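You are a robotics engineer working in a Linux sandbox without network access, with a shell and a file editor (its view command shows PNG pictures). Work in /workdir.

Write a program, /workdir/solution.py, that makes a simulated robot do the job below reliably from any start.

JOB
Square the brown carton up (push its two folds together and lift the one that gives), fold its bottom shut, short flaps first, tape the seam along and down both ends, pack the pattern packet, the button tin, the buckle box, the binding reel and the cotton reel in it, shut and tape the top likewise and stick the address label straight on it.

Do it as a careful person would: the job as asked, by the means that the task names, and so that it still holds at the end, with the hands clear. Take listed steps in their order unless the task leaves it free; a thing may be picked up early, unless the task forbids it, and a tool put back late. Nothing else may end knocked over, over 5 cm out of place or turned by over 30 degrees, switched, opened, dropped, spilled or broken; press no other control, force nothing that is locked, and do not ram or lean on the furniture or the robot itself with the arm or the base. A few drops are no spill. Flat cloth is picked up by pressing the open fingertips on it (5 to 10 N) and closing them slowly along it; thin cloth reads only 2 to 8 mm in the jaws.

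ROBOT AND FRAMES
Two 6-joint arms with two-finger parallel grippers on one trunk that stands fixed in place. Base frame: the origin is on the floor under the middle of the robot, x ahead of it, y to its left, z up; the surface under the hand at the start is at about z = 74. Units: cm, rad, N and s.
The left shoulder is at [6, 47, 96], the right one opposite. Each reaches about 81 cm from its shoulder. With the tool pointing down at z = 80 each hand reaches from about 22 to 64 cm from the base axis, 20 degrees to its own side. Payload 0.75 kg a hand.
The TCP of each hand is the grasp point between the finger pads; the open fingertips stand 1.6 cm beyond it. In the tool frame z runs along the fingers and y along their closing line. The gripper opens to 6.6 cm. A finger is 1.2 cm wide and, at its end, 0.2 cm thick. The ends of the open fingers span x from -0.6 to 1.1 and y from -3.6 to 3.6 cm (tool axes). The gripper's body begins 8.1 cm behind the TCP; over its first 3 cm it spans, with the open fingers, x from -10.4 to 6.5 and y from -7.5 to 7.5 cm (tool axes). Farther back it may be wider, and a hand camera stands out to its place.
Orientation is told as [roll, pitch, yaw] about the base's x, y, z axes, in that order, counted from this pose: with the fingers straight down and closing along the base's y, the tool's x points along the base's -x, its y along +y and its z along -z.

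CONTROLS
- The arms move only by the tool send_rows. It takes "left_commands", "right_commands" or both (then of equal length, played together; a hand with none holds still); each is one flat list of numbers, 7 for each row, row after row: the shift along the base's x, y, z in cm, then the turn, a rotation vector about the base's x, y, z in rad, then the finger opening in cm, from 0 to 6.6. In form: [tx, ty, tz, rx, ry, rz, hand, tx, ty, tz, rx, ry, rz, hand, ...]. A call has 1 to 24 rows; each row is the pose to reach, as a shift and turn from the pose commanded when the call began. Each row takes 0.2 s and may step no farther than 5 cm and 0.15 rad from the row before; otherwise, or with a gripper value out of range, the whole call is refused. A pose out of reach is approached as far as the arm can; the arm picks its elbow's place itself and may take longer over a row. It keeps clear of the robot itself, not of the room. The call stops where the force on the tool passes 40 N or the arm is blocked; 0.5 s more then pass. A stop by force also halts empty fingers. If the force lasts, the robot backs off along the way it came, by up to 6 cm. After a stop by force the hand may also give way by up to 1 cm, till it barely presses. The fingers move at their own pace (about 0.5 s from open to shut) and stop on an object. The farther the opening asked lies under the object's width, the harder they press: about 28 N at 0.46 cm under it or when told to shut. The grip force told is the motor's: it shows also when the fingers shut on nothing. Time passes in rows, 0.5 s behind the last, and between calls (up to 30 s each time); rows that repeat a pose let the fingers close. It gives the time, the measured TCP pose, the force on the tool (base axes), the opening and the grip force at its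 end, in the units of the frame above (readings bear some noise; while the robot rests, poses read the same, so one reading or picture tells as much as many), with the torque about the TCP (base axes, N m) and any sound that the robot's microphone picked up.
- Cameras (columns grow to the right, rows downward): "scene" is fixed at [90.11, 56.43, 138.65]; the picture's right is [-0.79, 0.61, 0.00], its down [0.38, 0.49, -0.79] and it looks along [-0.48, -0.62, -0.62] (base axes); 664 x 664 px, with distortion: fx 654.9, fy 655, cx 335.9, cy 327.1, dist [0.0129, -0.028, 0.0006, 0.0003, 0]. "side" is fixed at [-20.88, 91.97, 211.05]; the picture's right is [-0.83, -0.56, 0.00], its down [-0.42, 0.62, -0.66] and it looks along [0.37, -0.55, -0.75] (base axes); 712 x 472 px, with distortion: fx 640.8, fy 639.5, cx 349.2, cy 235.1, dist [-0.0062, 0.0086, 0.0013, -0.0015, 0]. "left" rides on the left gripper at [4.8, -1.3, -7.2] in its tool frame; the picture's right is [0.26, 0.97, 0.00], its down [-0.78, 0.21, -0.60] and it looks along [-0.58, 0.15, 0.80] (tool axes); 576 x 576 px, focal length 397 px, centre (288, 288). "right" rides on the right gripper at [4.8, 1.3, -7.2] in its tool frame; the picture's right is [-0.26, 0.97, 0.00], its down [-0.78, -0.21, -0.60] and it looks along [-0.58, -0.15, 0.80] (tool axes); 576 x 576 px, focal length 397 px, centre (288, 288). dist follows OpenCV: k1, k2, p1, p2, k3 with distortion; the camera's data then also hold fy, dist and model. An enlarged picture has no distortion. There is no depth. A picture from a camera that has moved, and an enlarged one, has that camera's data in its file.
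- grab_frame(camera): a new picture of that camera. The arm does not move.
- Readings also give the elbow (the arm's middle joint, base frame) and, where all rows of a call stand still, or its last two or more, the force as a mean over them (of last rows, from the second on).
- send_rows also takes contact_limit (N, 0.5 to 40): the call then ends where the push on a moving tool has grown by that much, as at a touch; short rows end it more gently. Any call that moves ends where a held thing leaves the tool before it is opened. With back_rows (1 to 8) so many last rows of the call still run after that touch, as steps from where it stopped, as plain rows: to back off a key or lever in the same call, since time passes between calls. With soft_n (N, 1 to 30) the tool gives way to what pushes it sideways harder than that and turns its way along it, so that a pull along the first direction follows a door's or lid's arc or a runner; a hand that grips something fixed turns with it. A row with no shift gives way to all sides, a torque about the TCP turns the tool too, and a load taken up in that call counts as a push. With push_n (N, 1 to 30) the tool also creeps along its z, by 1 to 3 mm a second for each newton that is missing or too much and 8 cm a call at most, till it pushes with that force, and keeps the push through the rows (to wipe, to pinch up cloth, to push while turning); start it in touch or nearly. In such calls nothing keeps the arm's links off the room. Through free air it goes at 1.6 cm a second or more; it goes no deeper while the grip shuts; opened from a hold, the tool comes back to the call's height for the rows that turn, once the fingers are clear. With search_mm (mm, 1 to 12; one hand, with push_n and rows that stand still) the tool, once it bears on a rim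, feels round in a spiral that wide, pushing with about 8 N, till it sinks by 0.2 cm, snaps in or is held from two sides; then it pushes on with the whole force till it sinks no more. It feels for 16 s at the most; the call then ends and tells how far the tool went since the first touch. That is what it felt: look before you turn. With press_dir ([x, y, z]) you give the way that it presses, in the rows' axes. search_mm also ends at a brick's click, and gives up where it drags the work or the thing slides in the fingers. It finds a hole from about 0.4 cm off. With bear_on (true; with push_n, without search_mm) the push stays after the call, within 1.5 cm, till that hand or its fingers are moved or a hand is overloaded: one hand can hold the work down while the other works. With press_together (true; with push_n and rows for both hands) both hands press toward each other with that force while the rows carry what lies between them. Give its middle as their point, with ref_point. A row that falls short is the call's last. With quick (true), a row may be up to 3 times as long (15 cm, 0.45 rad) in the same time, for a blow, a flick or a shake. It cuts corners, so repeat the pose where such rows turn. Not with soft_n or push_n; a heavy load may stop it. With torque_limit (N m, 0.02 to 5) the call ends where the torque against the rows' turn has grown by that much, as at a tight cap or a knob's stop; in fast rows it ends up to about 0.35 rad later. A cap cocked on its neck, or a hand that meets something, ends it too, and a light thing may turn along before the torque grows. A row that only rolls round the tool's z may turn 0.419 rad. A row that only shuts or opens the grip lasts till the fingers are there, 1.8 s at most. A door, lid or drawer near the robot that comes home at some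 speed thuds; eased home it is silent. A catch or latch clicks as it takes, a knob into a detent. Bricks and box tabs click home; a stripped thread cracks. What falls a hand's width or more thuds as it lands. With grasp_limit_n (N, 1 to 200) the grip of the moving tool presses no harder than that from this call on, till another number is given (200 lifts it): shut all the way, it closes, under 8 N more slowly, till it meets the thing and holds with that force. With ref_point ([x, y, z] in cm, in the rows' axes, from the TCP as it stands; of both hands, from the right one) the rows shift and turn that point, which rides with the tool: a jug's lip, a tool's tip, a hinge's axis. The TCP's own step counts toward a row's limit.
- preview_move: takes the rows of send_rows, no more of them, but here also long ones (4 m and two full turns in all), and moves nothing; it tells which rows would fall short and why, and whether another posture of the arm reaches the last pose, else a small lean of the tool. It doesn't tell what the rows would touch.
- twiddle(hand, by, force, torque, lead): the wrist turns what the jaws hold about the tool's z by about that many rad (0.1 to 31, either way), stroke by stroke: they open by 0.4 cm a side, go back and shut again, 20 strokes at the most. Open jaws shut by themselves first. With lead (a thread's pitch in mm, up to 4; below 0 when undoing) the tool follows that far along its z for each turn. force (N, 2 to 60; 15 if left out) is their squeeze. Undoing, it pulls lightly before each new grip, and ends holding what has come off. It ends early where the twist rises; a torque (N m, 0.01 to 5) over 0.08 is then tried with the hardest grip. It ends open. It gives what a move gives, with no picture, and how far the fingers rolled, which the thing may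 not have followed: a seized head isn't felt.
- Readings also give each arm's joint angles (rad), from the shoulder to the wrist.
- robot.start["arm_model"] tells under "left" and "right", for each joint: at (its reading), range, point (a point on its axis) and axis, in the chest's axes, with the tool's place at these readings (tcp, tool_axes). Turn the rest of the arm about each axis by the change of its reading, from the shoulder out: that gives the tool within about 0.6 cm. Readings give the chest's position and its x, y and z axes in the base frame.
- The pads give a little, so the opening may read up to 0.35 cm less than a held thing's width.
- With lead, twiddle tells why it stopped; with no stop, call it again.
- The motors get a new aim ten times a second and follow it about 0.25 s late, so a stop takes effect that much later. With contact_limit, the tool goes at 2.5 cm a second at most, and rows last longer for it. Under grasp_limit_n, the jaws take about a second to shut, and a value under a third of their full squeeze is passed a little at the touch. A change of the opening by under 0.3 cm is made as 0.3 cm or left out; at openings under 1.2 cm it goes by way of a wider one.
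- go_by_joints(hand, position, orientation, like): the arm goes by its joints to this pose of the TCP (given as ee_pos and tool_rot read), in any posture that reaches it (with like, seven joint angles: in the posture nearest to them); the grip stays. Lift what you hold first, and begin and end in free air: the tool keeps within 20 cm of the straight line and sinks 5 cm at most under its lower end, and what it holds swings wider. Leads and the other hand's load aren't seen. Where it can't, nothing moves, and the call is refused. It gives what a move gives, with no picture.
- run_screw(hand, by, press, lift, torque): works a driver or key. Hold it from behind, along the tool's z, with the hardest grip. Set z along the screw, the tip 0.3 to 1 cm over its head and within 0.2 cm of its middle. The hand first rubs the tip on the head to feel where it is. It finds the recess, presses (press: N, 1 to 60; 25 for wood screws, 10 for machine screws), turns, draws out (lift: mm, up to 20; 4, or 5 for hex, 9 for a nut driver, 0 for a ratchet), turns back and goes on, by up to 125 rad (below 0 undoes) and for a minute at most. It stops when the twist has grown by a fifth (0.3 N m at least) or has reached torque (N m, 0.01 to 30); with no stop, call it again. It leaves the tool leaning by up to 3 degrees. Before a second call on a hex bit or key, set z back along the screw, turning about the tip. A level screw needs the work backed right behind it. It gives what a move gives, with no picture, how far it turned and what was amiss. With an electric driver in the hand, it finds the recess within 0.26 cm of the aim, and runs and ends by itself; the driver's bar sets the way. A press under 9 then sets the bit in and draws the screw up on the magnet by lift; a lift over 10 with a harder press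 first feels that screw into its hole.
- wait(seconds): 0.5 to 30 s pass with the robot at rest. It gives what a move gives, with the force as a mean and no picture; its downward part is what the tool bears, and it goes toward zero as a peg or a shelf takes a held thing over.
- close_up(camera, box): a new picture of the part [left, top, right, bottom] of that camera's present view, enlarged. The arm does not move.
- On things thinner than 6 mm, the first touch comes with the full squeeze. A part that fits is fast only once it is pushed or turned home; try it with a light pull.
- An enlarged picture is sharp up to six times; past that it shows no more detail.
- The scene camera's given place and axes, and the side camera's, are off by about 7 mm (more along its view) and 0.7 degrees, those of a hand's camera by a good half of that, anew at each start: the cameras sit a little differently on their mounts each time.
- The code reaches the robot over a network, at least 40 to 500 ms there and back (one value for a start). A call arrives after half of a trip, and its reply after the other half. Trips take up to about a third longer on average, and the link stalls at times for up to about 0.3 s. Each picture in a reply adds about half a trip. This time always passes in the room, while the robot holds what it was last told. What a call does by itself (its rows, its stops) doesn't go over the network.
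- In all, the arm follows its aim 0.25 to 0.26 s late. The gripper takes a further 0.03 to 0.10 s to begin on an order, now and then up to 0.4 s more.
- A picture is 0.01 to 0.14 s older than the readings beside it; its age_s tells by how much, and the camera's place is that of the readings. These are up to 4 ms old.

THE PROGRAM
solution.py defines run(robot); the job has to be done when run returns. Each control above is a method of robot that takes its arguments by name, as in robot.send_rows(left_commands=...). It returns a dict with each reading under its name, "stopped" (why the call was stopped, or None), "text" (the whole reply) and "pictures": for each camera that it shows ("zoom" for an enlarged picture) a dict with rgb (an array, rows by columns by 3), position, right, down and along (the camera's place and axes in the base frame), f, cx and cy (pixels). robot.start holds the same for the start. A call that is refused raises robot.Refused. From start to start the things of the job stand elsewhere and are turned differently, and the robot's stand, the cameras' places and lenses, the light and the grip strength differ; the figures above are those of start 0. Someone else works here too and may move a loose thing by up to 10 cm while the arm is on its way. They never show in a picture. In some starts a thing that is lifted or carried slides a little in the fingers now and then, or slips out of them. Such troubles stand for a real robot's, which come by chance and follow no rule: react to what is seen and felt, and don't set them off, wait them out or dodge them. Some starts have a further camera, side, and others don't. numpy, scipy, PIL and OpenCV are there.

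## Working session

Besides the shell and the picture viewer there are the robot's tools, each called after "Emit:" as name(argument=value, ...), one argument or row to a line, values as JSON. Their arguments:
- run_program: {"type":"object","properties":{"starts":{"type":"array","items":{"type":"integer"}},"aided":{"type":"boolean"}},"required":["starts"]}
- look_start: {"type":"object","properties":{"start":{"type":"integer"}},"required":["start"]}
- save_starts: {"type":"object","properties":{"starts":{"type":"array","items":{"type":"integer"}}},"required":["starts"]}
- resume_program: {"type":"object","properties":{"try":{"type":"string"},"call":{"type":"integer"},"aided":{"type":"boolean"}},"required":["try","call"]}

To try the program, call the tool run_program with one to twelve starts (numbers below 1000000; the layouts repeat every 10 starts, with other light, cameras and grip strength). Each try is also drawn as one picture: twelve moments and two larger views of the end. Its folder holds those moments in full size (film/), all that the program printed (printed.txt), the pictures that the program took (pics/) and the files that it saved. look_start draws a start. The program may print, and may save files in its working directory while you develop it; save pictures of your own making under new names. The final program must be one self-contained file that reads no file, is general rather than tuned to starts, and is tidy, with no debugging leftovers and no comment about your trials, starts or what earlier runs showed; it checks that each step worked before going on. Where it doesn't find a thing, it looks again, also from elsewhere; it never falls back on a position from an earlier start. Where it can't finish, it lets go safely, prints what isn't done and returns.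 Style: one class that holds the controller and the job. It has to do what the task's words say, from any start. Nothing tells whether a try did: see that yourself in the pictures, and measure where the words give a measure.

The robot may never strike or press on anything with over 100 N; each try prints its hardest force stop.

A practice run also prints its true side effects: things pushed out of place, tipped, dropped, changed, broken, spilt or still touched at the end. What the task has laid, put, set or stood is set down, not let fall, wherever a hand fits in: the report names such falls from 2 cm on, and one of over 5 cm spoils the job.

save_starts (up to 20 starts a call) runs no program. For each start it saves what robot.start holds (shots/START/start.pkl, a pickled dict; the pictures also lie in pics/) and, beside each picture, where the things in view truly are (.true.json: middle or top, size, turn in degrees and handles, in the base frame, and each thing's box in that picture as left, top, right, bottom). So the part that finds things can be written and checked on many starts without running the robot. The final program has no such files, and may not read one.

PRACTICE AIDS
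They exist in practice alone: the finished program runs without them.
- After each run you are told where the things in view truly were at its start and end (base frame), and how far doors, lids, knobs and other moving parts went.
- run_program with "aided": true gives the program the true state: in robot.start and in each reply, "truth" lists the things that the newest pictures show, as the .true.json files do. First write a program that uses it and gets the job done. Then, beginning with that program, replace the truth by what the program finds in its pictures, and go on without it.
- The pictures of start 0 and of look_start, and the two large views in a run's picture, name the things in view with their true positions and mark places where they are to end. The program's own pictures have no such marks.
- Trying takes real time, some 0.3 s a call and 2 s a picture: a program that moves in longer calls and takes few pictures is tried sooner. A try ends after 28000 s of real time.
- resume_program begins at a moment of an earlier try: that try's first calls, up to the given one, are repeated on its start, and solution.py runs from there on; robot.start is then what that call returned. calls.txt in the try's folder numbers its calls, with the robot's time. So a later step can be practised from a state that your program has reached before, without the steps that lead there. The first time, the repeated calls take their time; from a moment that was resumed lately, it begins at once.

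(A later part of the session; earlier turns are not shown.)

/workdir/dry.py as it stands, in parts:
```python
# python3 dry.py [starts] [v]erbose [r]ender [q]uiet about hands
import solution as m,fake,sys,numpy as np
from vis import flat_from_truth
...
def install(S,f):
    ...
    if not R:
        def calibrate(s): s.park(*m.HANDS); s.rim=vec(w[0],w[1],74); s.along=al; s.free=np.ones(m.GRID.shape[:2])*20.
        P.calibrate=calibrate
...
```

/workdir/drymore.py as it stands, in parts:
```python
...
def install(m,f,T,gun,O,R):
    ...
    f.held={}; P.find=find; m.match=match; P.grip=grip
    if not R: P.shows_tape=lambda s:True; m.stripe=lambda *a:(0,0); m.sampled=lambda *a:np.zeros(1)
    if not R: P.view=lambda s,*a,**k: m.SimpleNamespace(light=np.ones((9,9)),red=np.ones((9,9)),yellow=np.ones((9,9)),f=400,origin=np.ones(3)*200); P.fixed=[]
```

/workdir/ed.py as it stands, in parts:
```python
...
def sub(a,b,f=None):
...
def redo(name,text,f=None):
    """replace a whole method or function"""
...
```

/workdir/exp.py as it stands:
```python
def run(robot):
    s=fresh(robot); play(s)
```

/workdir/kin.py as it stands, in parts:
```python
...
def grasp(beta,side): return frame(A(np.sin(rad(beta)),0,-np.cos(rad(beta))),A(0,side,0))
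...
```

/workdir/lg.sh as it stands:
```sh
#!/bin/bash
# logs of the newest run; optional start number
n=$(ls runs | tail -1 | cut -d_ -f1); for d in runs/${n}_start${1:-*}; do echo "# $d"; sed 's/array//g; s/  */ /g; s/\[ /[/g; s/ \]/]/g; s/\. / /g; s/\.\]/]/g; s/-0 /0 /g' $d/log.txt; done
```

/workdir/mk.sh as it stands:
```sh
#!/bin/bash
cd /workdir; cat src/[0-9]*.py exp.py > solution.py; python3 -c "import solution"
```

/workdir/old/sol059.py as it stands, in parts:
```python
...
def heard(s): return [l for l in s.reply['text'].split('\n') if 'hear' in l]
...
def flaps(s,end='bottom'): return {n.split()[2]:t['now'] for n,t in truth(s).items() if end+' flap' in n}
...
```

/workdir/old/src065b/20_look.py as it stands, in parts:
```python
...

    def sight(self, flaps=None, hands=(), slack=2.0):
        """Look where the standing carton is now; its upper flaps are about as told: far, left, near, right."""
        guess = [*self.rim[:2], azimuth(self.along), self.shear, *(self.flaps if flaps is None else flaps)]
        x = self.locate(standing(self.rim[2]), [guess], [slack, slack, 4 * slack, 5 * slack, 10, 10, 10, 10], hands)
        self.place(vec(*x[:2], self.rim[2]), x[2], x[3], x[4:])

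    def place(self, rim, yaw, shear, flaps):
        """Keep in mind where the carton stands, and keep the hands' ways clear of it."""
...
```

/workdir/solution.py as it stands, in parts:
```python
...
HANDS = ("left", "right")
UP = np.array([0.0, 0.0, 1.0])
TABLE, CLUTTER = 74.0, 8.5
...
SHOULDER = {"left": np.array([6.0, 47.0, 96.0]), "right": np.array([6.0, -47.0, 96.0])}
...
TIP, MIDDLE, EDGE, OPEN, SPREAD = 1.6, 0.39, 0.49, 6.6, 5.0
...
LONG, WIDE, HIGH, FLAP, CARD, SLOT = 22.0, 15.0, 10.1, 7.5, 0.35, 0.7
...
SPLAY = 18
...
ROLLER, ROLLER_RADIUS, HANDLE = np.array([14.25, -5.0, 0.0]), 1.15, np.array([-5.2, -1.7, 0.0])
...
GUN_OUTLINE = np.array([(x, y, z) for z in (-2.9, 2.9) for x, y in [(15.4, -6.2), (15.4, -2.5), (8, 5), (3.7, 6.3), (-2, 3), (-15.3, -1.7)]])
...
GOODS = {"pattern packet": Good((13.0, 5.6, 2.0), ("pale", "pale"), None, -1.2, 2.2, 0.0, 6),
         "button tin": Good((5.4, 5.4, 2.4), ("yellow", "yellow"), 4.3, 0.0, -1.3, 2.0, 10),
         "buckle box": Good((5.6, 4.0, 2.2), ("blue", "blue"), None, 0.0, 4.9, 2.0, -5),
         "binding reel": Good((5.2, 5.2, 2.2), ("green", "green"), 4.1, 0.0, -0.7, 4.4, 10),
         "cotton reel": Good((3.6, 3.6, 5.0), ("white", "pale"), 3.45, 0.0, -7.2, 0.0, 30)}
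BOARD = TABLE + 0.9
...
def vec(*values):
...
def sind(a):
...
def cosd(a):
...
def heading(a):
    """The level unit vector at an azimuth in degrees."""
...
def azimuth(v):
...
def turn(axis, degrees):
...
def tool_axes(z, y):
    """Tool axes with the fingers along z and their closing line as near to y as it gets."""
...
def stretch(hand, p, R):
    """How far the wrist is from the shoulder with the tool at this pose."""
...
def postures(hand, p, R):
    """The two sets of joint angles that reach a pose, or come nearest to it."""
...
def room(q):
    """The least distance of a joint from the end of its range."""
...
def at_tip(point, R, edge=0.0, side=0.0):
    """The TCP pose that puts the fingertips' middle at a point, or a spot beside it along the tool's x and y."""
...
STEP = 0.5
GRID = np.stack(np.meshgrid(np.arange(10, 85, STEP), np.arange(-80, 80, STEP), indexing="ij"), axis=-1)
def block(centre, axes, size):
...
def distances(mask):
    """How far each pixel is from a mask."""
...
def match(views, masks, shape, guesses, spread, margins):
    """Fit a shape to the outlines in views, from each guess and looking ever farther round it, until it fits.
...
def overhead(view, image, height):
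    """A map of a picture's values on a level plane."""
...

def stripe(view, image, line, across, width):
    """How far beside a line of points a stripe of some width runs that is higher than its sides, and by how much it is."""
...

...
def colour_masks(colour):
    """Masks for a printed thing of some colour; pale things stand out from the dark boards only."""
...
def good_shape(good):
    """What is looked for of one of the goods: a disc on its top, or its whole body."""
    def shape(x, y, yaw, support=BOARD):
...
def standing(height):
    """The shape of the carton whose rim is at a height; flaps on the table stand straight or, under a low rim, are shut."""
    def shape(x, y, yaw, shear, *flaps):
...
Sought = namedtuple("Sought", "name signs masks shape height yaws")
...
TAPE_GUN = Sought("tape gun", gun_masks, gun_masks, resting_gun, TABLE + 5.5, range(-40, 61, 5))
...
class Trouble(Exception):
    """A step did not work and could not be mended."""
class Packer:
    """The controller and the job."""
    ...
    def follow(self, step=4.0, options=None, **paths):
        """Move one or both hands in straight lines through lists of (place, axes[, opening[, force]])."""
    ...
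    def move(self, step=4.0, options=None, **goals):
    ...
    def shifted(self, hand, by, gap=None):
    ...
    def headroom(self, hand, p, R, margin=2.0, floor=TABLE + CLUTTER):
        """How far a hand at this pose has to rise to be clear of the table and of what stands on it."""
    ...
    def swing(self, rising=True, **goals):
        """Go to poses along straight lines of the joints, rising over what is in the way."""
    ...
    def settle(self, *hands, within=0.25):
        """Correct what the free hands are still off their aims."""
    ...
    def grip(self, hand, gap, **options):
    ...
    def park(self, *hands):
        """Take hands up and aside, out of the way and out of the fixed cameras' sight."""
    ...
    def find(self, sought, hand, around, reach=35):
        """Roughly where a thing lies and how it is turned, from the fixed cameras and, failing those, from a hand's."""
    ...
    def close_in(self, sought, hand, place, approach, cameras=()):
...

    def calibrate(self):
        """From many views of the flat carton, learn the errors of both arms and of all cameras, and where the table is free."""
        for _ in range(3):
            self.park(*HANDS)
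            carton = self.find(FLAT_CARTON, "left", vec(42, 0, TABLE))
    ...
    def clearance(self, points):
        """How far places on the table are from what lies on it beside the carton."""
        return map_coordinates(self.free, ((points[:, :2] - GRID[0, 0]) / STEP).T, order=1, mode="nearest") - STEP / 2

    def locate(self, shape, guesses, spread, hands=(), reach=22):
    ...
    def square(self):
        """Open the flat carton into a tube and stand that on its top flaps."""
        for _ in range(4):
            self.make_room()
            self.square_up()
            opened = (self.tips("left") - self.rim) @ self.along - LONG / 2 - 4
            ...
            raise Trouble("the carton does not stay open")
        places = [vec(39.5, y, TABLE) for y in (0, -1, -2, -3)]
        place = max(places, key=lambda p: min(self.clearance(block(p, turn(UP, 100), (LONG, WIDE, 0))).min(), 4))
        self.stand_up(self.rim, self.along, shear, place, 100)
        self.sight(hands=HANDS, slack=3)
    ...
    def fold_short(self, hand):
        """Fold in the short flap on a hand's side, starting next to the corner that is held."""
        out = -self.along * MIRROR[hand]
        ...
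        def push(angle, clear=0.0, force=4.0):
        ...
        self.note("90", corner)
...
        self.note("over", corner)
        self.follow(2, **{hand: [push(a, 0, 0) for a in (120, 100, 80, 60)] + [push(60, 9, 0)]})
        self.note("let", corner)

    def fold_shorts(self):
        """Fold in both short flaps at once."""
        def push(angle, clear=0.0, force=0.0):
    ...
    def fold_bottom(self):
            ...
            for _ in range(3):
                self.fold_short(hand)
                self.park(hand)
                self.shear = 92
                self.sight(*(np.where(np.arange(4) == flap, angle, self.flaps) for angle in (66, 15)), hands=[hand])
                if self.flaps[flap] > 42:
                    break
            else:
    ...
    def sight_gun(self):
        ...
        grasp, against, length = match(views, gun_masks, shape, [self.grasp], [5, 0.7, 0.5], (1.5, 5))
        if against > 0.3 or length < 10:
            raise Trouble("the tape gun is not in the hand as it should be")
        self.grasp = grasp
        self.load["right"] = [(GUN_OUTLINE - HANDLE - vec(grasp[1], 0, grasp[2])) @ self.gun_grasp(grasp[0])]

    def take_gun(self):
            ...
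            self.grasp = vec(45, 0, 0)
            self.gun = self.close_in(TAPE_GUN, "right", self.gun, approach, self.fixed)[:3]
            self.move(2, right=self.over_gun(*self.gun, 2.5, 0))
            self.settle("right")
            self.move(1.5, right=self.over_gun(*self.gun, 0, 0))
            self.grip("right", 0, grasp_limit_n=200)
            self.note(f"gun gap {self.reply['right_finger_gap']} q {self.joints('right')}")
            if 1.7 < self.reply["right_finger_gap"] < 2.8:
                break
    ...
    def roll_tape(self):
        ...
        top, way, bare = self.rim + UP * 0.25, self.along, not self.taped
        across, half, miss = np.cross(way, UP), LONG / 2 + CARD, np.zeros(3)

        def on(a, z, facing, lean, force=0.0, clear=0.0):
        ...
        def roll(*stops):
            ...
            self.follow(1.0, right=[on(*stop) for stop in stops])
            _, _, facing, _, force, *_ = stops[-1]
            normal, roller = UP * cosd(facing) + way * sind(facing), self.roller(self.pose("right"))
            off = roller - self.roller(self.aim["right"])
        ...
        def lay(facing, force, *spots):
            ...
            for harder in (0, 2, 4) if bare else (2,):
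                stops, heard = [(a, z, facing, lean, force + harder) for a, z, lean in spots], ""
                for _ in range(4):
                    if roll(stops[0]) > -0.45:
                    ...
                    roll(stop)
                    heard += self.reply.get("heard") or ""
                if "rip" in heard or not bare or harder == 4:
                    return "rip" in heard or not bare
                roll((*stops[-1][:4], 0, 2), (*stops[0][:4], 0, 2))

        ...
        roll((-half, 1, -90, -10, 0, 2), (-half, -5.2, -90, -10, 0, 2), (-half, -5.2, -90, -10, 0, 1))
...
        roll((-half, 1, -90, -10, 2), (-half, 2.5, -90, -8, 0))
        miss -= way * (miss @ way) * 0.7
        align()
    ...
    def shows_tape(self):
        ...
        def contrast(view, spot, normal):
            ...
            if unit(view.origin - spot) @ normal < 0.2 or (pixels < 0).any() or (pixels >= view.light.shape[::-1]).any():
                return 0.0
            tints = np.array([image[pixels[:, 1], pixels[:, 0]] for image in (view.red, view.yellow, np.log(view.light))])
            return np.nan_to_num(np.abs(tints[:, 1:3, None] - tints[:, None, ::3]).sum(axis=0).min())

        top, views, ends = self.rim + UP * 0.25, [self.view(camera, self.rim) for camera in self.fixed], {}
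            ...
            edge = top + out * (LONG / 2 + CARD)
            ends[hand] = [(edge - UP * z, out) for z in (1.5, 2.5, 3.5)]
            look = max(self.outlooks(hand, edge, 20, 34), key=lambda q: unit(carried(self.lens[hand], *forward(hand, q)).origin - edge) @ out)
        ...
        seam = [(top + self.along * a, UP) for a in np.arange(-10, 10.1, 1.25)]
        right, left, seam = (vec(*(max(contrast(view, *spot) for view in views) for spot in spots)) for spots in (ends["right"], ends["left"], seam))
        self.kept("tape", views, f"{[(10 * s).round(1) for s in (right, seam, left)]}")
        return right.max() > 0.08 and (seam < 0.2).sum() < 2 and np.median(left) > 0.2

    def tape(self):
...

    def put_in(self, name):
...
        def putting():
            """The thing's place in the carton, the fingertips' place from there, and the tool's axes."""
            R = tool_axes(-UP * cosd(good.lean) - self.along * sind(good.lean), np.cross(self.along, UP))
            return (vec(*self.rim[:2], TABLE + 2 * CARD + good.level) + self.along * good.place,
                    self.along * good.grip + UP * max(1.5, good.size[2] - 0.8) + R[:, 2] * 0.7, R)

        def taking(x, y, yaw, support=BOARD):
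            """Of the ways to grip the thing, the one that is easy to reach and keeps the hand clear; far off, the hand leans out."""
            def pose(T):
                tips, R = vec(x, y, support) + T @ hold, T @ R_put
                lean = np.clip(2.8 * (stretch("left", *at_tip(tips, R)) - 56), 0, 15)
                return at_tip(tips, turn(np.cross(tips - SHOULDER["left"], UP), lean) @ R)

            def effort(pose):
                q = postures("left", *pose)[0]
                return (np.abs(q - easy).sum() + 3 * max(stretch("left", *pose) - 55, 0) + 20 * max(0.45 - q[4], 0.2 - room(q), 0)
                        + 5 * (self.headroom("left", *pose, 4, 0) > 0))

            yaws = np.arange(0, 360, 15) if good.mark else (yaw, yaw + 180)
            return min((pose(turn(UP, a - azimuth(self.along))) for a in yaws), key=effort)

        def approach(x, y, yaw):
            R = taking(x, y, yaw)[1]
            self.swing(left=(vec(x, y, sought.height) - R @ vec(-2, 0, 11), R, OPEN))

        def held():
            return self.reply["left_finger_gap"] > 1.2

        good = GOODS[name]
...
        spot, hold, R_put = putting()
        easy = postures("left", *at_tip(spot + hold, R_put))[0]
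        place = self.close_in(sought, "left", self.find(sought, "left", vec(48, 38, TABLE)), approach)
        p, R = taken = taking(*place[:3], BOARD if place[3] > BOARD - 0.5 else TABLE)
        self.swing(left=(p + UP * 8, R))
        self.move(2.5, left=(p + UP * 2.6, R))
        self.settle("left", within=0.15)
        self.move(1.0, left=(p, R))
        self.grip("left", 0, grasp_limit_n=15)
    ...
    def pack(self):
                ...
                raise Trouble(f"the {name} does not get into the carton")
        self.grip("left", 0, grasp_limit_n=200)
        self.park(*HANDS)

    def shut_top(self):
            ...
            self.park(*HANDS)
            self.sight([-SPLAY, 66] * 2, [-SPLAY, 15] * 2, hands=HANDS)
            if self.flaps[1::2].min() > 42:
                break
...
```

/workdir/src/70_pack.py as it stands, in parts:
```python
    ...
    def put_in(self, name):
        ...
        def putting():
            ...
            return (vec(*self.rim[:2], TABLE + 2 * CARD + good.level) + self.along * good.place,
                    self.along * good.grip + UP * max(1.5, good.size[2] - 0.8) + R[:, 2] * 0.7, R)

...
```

```bash
cd /workdir && export PYTHONPATH=/workdir:$PYTHONPATH && cat > /tmp/e.py <<'EOF'
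from ed import *
# flaps: one hypothesis
redo('sight','''
    def sight(self, flaps=None, hands=(), slack=2.0):
        """Look where the standing carton is now; its upper flaps are about as told: far, left, near, right."""
        guess = [*self.rim[:2], azimuth(self.along), self.shear, *(self.flaps if flaps is None else flaps)]
        x = self.locate(standing(self.rim[2]), [guess], [slack, slack, 4 * slack, 5 * slack, 10, 10, 10, 10], hands)
        self.place(vec(*x[:2], self.rim[2]), x[2], x[3], x[4:])
''')
sub('''                self.fold_short(hand)
                self.park(hand)
                self.shear = 92
                self.sight(*(np.where(np.arange(4) == flap, angle, self.flaps) for angle in (66, 15)), hands=[hand])
                if self.flaps[flap] > 42:
''','''                folded = self.fold_short(hand)
                self.park(hand)
                self.flaps[flap], self.shear = 66 if folded else 30, 92
                self.sight(hands=[hand])
                if folded and self.flaps[flap] > 35:
''')
sub('''starting next to the corner that is held."""''','''starting next to the corner that is held; False if it jams."""''')
sub('''        self.follow(1.5, **{hand: [push(a, 0, 6) for a in np.linspace(100, 135, 6)]})
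''','''        folded = self.follow(1.5, **{hand: [push(a, 0, 6) for a in np.linspace(100, 135, 6)]})
''')
sub('''        self.note("let", corner)
''','''        self.note("let", corner)
        return folded
''')
sub('''self.sight([-SPLAY, 66] * 2, [-SPLAY, 15] * 2, hands=HANDS)
            if self.flaps[1::2].min() > 42:''','''self.sight([-SPLAY, 66] * 2, hands=HANDS)
            if self.flaps[1::2].min() > 35:''')
sub('''        places = [vec(39.5, y, TABLE) for y in (0, -1, -2, -3)]
        place = max(places, key=lambda p: min(self.clearance(block(p, turn(UP, 100), (LONG, WIDE, 0))).min(), 4))
''','''        # The tube shifts to the left as its flaps are folded, and must not meet a board then.
        swept = block(heading(100) * 2.5, turn(UP, 100), (LONG + 6, WIDE, 0))
        place = max((vec(39.5, -y, TABLE) for y in range(8)), key=lambda p: min(self.clearance(p + swept).min(), 1))
''')
sub('''        if against > 0.3 or length < 10:
            raise Trouble("the tape gun is not in the hand as it should be")
        self.grasp = grasp
        self.load["right"] = [(GUN_OUTLINE - HANDLE - vec(grasp[1], 0, grasp[2])) @ self.gun_grasp(grasp[0])]
''','''        if self.reply["right_finger_gap"] < 1.2:
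            raise Trouble("the tape gun has left the hand")
        if against < 0.3 and length > 5:
            self.grasp = grasp
        self.load["right"] = [(GUN_OUTLINE - HANDLE - vec(self.grasp[1], 0, self.grasp[2])) @ self.gun_grasp(self.grasp[0])]
''')
# tape
sub('''        across, half, miss = np.cross(way, UP), LONG / 2 + CARD, np.zeros(3)
''','''        across, half, miss, heard = np.cross(way, UP), LONG / 2 + CARD, np.zeros(3), []
''')
sub('''            _, _, facing, _, force, *_ = stops[-1]
''','''            heard.extend(re.findall("rip", self.reply.get("heard") or ""))
            _, _, facing, _, force, *_ = stops[-1]
''')
sub('''                stops, heard = [(a, z, facing, lean, force + harder) for a, z, lean in spots], ""
''','''                stops, heard[:] = [(a, z, facing, lean, force + harder) for a, z, lean in spots], []
''')
sub('''                    heard += self.reply.get("heard") or ""
                if "rip" in heard or not bare or harder == 4:
                    return "rip" in heard or not bare
''','''                if heard or not bare or harder == 4:
                    return bool(heard) or not bare
''')
sub('''        whole = lay(-90, 5, (-half, -5.2, -10), (-half, -3.5, -10), (-half, -1, -10))
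        roll((-half, 1, -90, -10, 2), (-half, 2.5, -90, -8, 0))
''','''        whole = lay(-90, 6, (-half, -5.2, -10), (-half, -4, -10))
        roll((-half, -1, -90, -10, 6))
        roll((-half, 1, -90, -10, 2), (-half, 2.5, -90, -8, 0))
''')
sub('''                return 0.0
            tints''','''                return np.nan
            tints''')
sub('''np.nan_to_num(np.abs(tints[:, 1:3, None] - tints[:, None, ::3]).sum(axis=0).min())''','''np.abs(tints[:, 1:3, None] - tints[:, None, ::3]).sum(axis=0).min()''')
sub('''for z in (1.5, 2.5, 3.5)]''','''for z in (1.6, 3.7)]''')
sub('''(vec(*(max(contrast(view, *spot) for view in views) for spot in spots)) for spots in (ends["right"], ends["left"], seam))''',
'''(np.fmax.reduce([[contrast(view, *spot) for spot in spots] for view in views]) for spots in (ends["right"], ends["left"], seam))''')
sub('''        return right.max() > 0.08 and (seam < 0.2).sum() < 2 and np.median(left) > 0.2
''','''        return not ((right < 0.06).any() or (left < 0.12).any() or (seam < 0.13).sum() > 1)
''')
sub('''            self.settle("right")
            self.move(1.5, right=self.over_gun(*self.gun, 0, 0))
            self.grip("right", 0, grasp_limit_n=200)
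''','''            self.settle("right")
            if self.still_there(TAPE_GUN, "right", place, self.fixed):
                self.move(1.5, right=self.over_gun(*self.gun, 0, 0))
                self.grip("right", 0)
''')
sub('''            self.gun = self.close_in(TAPE_GUN, "right", self.gun, approach, self.fixed)[:3]
''','''            place = self.close_in(TAPE_GUN, "right", self.gun, approach, self.fixed)
            self.gun = place[:3]
''')
sub('''        for _ in range(3):
            self.grasp = vec(45, 0, 0)''','''        for _ in range(4):
            self.grasp = vec(45, 0, 0)''')
sub('''    def calibrate(self):''','''    def still_there(self, sought, hand, place, cameras=()):
        """Whether a thing still lies where it was seen, now that the hand is about to take it."""
        views = [self.view(camera, vec(*place[:2], sought.height)) for camera in (hand, *cameras)]
        x, against, length = match(views, sought.masks, sought.shape, [place], [1, 1, 5, 0.2], (1.2,))
        return against < 0.3 and length > 3 and np.linalg.norm(x[:2] - place[:2]) < 1.1

    def calibrate(self):''')
sub('''        return map_coordinates(self.free, ((points[:, :2] - GRID[0, 0]) / STEP).T, order=1, mode="nearest") - STEP / 2
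''','''        return mapped(self.free, points) - STEP / 2
''')
sub('''def stripe(view''','''def mapped(values, points):
    """The values of a map of the table at some points."""
    return map_coordinates(values, ((points[:, :2] - GRID[0, 0]) / STEP).T, order=1, mode="nearest")


def stripe(view''')
redo('put_in','''
    def put_in(self, name):
        """Take one of the goods from above and set it down at its place in the carton; False if it doesn't get there."""
        def putting():
            """The thing's place in the carton, the fingertips' place from there, and the tool's axes."""
            R = tool_axes(-UP * cosd(good.lean) - self.along * sind(good.lean), np.cross(self.along, UP))
            return (vec(*self.rim[:2], TABLE + 2 * CARD + good.level) + self.along * good.place,
                    self.along * good.grip + UP * max(1.4, good.size[2] - 1.4) + R[:, 2] * 0.7, R)

        def taking(x, y, yaw, support=BOARD, free=np.full(GRID.shape[:2], 9.0)):
            """Of the ways to grip the thing, the one that is easy to reach and keeps the hand clear; far off, the hand leans out."""
            def pose(T):
                tips, R = vec(x, y, support) + T @ hold, T @ R_put
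                lean = np.clip(2.8 * (stretch("left", *at_tip(tips, R)) - 56), 0, 15)
                return at_tip(tips, turn(np.cross(tips - SHOULDER["left"], UP), lean) @ R)

            def effort(pose):
                q, tips = postures("left", *pose)[0], pose[0] + np.outer((-1, 1), pose[1] @ vec(0, 3.6, 0))
                return (np.abs(q - easy).sum() + 3 * max(stretch("left", *pose) - 55, 0) + 20 * max(0.45 - q[4], 0.2 - room(q), 0)
                        + 5 * (self.headroom("left", *pose, 4, 0) > 0) + 5 * max(1.8 - mapped(free, tips).min(), 0))

            yaws = np.arange(0, 360, 15) if good.mark else (yaw, yaw + 180)
            return min((pose(turn(UP, a - azimuth(self.along))) for a in yaws), key=effort)

        def approach(x, y, yaw):
            R = taking(x, y, yaw)[1]
            self.swing(left=(vec(x, y, sought.height) - R @ vec(-2, 0, 11), R, OPEN))

        def held():
            return -0.7 < self.reply["left_finger_gap"] - good.size[1] < 0.3

        good = GOODS[name]
        sought = Sought(name, *map(colour_masks, good.colours), good_shape(good), BOARD + good.size[2], [0] if good.mark else range(0, 180, 10))
        self.sight(hands=["right"])
        spot, hold, R_put = putting()
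        easy = postures("left", *at_tip(spot + hold, R_put))[0]
        place = self.close_in(sought, "left", self.find(sought, "left", vec(48, 38, TABLE)), approach)
        view = self.view("left")
        others = overhead(view, np.any([colour_masks(colour)(view)[0] for colour in ("pale", "yellow", "green", "blue")], axis=0), BOARD + 2.2) > 0.5
        free = distances(others & (np.linalg.norm(GRID - place[:2], axis=2) > good.size[0] / 2 + 0.8)) * STEP
        p, R = taken = taking(*place[:3], BOARD if place[3] > BOARD - 0.5 else TABLE, free)
        self.note(f"fingers free {mapped(free, p + np.outer((-1, 1), R @ vec(0, 3.6, 0)))}")
        self.swing(left=(p + UP * 8, R))
        self.move(2.5, left=(p + UP * 3, R))
        self.settle("left", within=0.15)
        if self.still_there(sought, "left", place) and self.move(1.0, left=(p, R)) and self.pose("left")[0][2] < p[2] + 0.7:
            self.grip("left", 0)
        self.note(f"{name} gap {self.reply['left_finger_gap']} {self.reply['left_finger_force']}", p, 14, ["left"])
        rise = UP * (HIGH + FLAP + 2 - good.level)
        p, R = at_tip(spot + hold, R_put)
        self.load["left"] = [(block(spot + UP * good.size[2] / 2, turn(UP, azimuth(self.along)), good.size) - p) @ R]
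        over = held() and self.move(2, left=(taken[0] + UP * 8, taken[1])) and self.swing(left=(p + rise, R))
        if over and self.follow(1.5, left=[(p + UP * 6, R), (p + UP * 3, R)]):
            self.settle("left")
            self.move(0.7, left=(p - UP * 0.1, R))
        self.note(f"put gap {self.reply['left_finger_gap']}", spot + UP * 10, 18, ["left"])
        down = over and held() and np.linalg.norm(self.pose("left")[0] - p) < 1.5
        if over and not down and self.move(2, left=(p + rise, R)) and held():
            self.swing(left=(taken[0] + UP * 8, taken[1]))
            self.move(1.0, left=taken)
        self.grip("left", min(good.size[1] + 1.4, OPEN) if down else OPEN)
        del self.load["left"]
        self.move(2, left=self.shifted("left", rise if down else UP * 6))
        return down
''')
sub('''            for _ in range(4):
                self.park(*HANDS)
                if self.put_in''','''            for _ in range(8):
                self.park(*HANDS)
                if self.put_in''')
sub('''        self.grip("left", 0, grasp_limit_n=200)
''','')
EOF
python3 /tmp/e.py && ./mk.sh && cat > t55.py <<'EOF'
from vp import *
from solution import *
for d in sorted(glob.glob('runs/067_start*')):
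    st=pickle.load(open(sorted(glob.glob(d+'/state_*.pkl'))[1],'rb')); P=Packer.__new__(Packer); P.__dict__.update(st)
    swept = block(heading(100) * 2.5, turn(UP, 100), (LONG + 6, WIDE, 0))
    print(d[-3:],vec(*[P.clearance(vec(39.5,-y,74)+swept).min() for y in range(8)]))
for s in (124,129):
    r=load(f'067_start{s}',lambda r:r['tag']=='shape' and len(r['guesses'])==2 and r['guesses'][0][4]<-10)[0]
    print(m._match(r['views'],card_masks,standing(r['rim'][2]),r['guesses'][:1],r['spread'],r['margin']))
EOF
python3 t55.py; ./lg.sh | grep -E "fit \[.*T\[" | grep -E "[lr](6|7)[0-9]\]" | cut -c1-190 | head -12
```

```text
120 [-1.7 -1.7 -2.1 -2.7 -2.7 -1.7 -0.8  0.7]
121 [1.5 2.5 3.4 4.4 5.4 6.3 7.3 8.2]
122 [ 5.1  4.2  3.2  2.3  1.3  0.4 -0.8 -1.8]
123 [12.  11.1 10.1  9.2  8.2  7.3  6.3  5.4]
124 [10.8 11.6 10.6  9.7  8.7  7.7  6.8  5.8]
125 [ 6.3  5.4  4.4  3.4  2.5  1.5  0.6 -0.8]
126 [5.9 6.9 6.2 5.2 4.3 3.3 2.4 1.4]
127 [5.4 6.4 7.3 8.3 9.3 9.6 8.7 7.7]
128 [ 6.3  5.4  4.4  3.4  2.5  1.5  0.6 -0.8]
129 [1.1 1.8 2.5 3.1 3.8 4.3 5.  5.7]
134 [10.7 11.6 10.7  9.7  8.7  7.8  6.8  5.9]
136 [5.9 6.9 6.7 5.7 4.8 3.8 2.9 1.9]
(array([ 38.4,  -0.1,  89.1,  88.4, -16.9,  66. , -17.1,  66. ]), np.float64(0.03264490339773484), np.float64(47.624988039144654))
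(array([ 39.4,  -0.8,  88.4,  88.6, -17.1,  66.3, -18.6,  66. ]), np.float64(0.007994670219853431), np.float64(75.51581500287323))
#98 fit [40.2 4.4 101.1 92.7 -0.2 -0.3 -2 59.5] v2 0.00 L91 err[-0.7 0.2 0 -0.2 -0.5] th=87 B[r69] T[f2] C[40.9 4.1 86.7] y101
#102 fit [40.3 4.4 101.1 92.9 -1.6 0.6 0.2 58.8] v2 0.00 L101 err[-0.9 0.2 0 -0.3 -0.3] th=87 B[r69] T[f2] C[41.2 4.1 86.6] y101
#107 fit [40.3 4.4 101 92.9 -1 0.7 0.2 58.8] v2 0.00 L83 err[-0.9 0.2 -0.2 -0.4 -0.3] th=87 B[r69] T[f2] C[41.1 4.1 86.8] y101
#133 fit [40.7 3.9 99.2 92.5 -1.3 68.2 0.2 58.6] v2 0.00 L69 err[-0.7 0.2 -0.1 0.5 -0.2] th=87 B[l79 r67] T[f2] C[41.5 3.7 86.7] y99
#138 fit [38.3 -5.6 147.6 92 -1.1 69.6 -1.6 58.6] v2 0.00 L73 err[-0.6 0.1 0 0.2 -1] th=87 B[l72 r67] T[f2] C[38.9 -5.7 86.6] y147
#406 fit [39.1 -5.6 144.7 86.7 -17.8 66 -18.1 66.1] v2 0.01 L68 err[-0.7 0.2 0 -0.5 -0.7] th=87 B[b90 r90] T[f-17 b-18 l68 r65] C[39.7 -5.8 79.2] y145
#100 fit [40.3 3.8 100.5 93.9 2.1 -0.3 -2.7 23.5] v2 0.01 L89 err[0.5 0.3 -0.2 0.7 0.8] th=87 B[f2 r70] T[f3] C[39.8 3.5 86.9] y100
#113 fit [40.1 3.7 100 93.6 -1 -0.3 -0.8 24.3] v2 0.01 L96 err[0.3 0.3 0 0.4 0.7] th=87 B[r75] T[f4] C[39.8 3.4 86.7] y100
#127 fit [40 3.6 99.7 93.4 -1.7 -0.3 -0.7 66.4] v2 0.01 L94 err[0.3 0.3 -0.2 0.2 0.5] th=87 B[r76] T[f3] C[39.7 3.3 86.8] y100
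#131 fit [40 3.7 99.8 93.4 -2.9 -0.3 1.2 67.4] v2 0.00 L113 err[0.4 0.3 0 1 0.5] th=87 B[r76] T[f2] C[39.6 3.4 86.6] y99
#149 fit [40.7 3.4 98.1 92.4 -1.1 64.9 1 67.7] v2 0.01 L90 err[0.4 0.3 0.2 0.5 -0.1] th=88 B[l72 r75] T[f2] C[40.3 3.1 86.5] y98
#154 fit [38.5 -5.6 146.9 92.3 -2.3 67.7 1.1 67.7] v2 0.01 L89 err[0.4 0.2 0 0.4 -0.4] th=87 B[l70 r75] T[f2] C[38.1 -5.9 86.6] y147
```

```bash
cd /workdir && export PYTHONPATH=/workdir:$PYTHONPATH && cat > /tmp/e.py <<'EOF'
from ed import *
sub('max(1.4, good.size[2] - 1.4)','max(1.5, good.size[2] - 0.8)')
sub('for y in range(8)), key','for y in range(9)), key')
s=open('/workdir/drymore.py').read()
s=s.replace("m.sampled=lambda *a:np.zeros(1)","m.sampled=lambda v,im,p:np.zeros(p.shape[:2])")
open('/workdir/drymore.py','w').write(s)
s=open('/workdir/dry.py').read()
s=s.replace("s.free=np.ones(m.GRID.shape[:2])*20.","s.free=pickle.load(open(sorted(glob.glob(f'runs/067_start12{S%10}/state_*'))[1],'rb'))['free']").replace("import solution as m,","import pickle,glob,solution as m,")
open('/workdir/dry.py','w').write(s)
EOF
python3 /tmp/e.py && ./mk.sh && python3 dry.py 0 2 6 9 q 2>&1 | cut -c1-160 | grep -v -E "spread:|label:1[0-9]*  r: w48" | tail -40
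```

```text
start 0
  call 58 fold_long:1164  HANDS 1.4 apart
  calls 318 time 652
start 2
  call 180 put_in:1533  l: w59.7 room0.38 q4 1.14 jump0.13 q=[0.97, 0.84, 0.54, -0.05, 1.81, -0.62]
  calls 323 time 671
start 6
  call 146 put_in:1524  l: w59.9 room0.34 q4 1.27 jump0.25 q=[0.21, 0.77, 1.05, 0.11, 1.27, -1.29]
  calls 322 time 668
start 9
  calls 324 time 675
```

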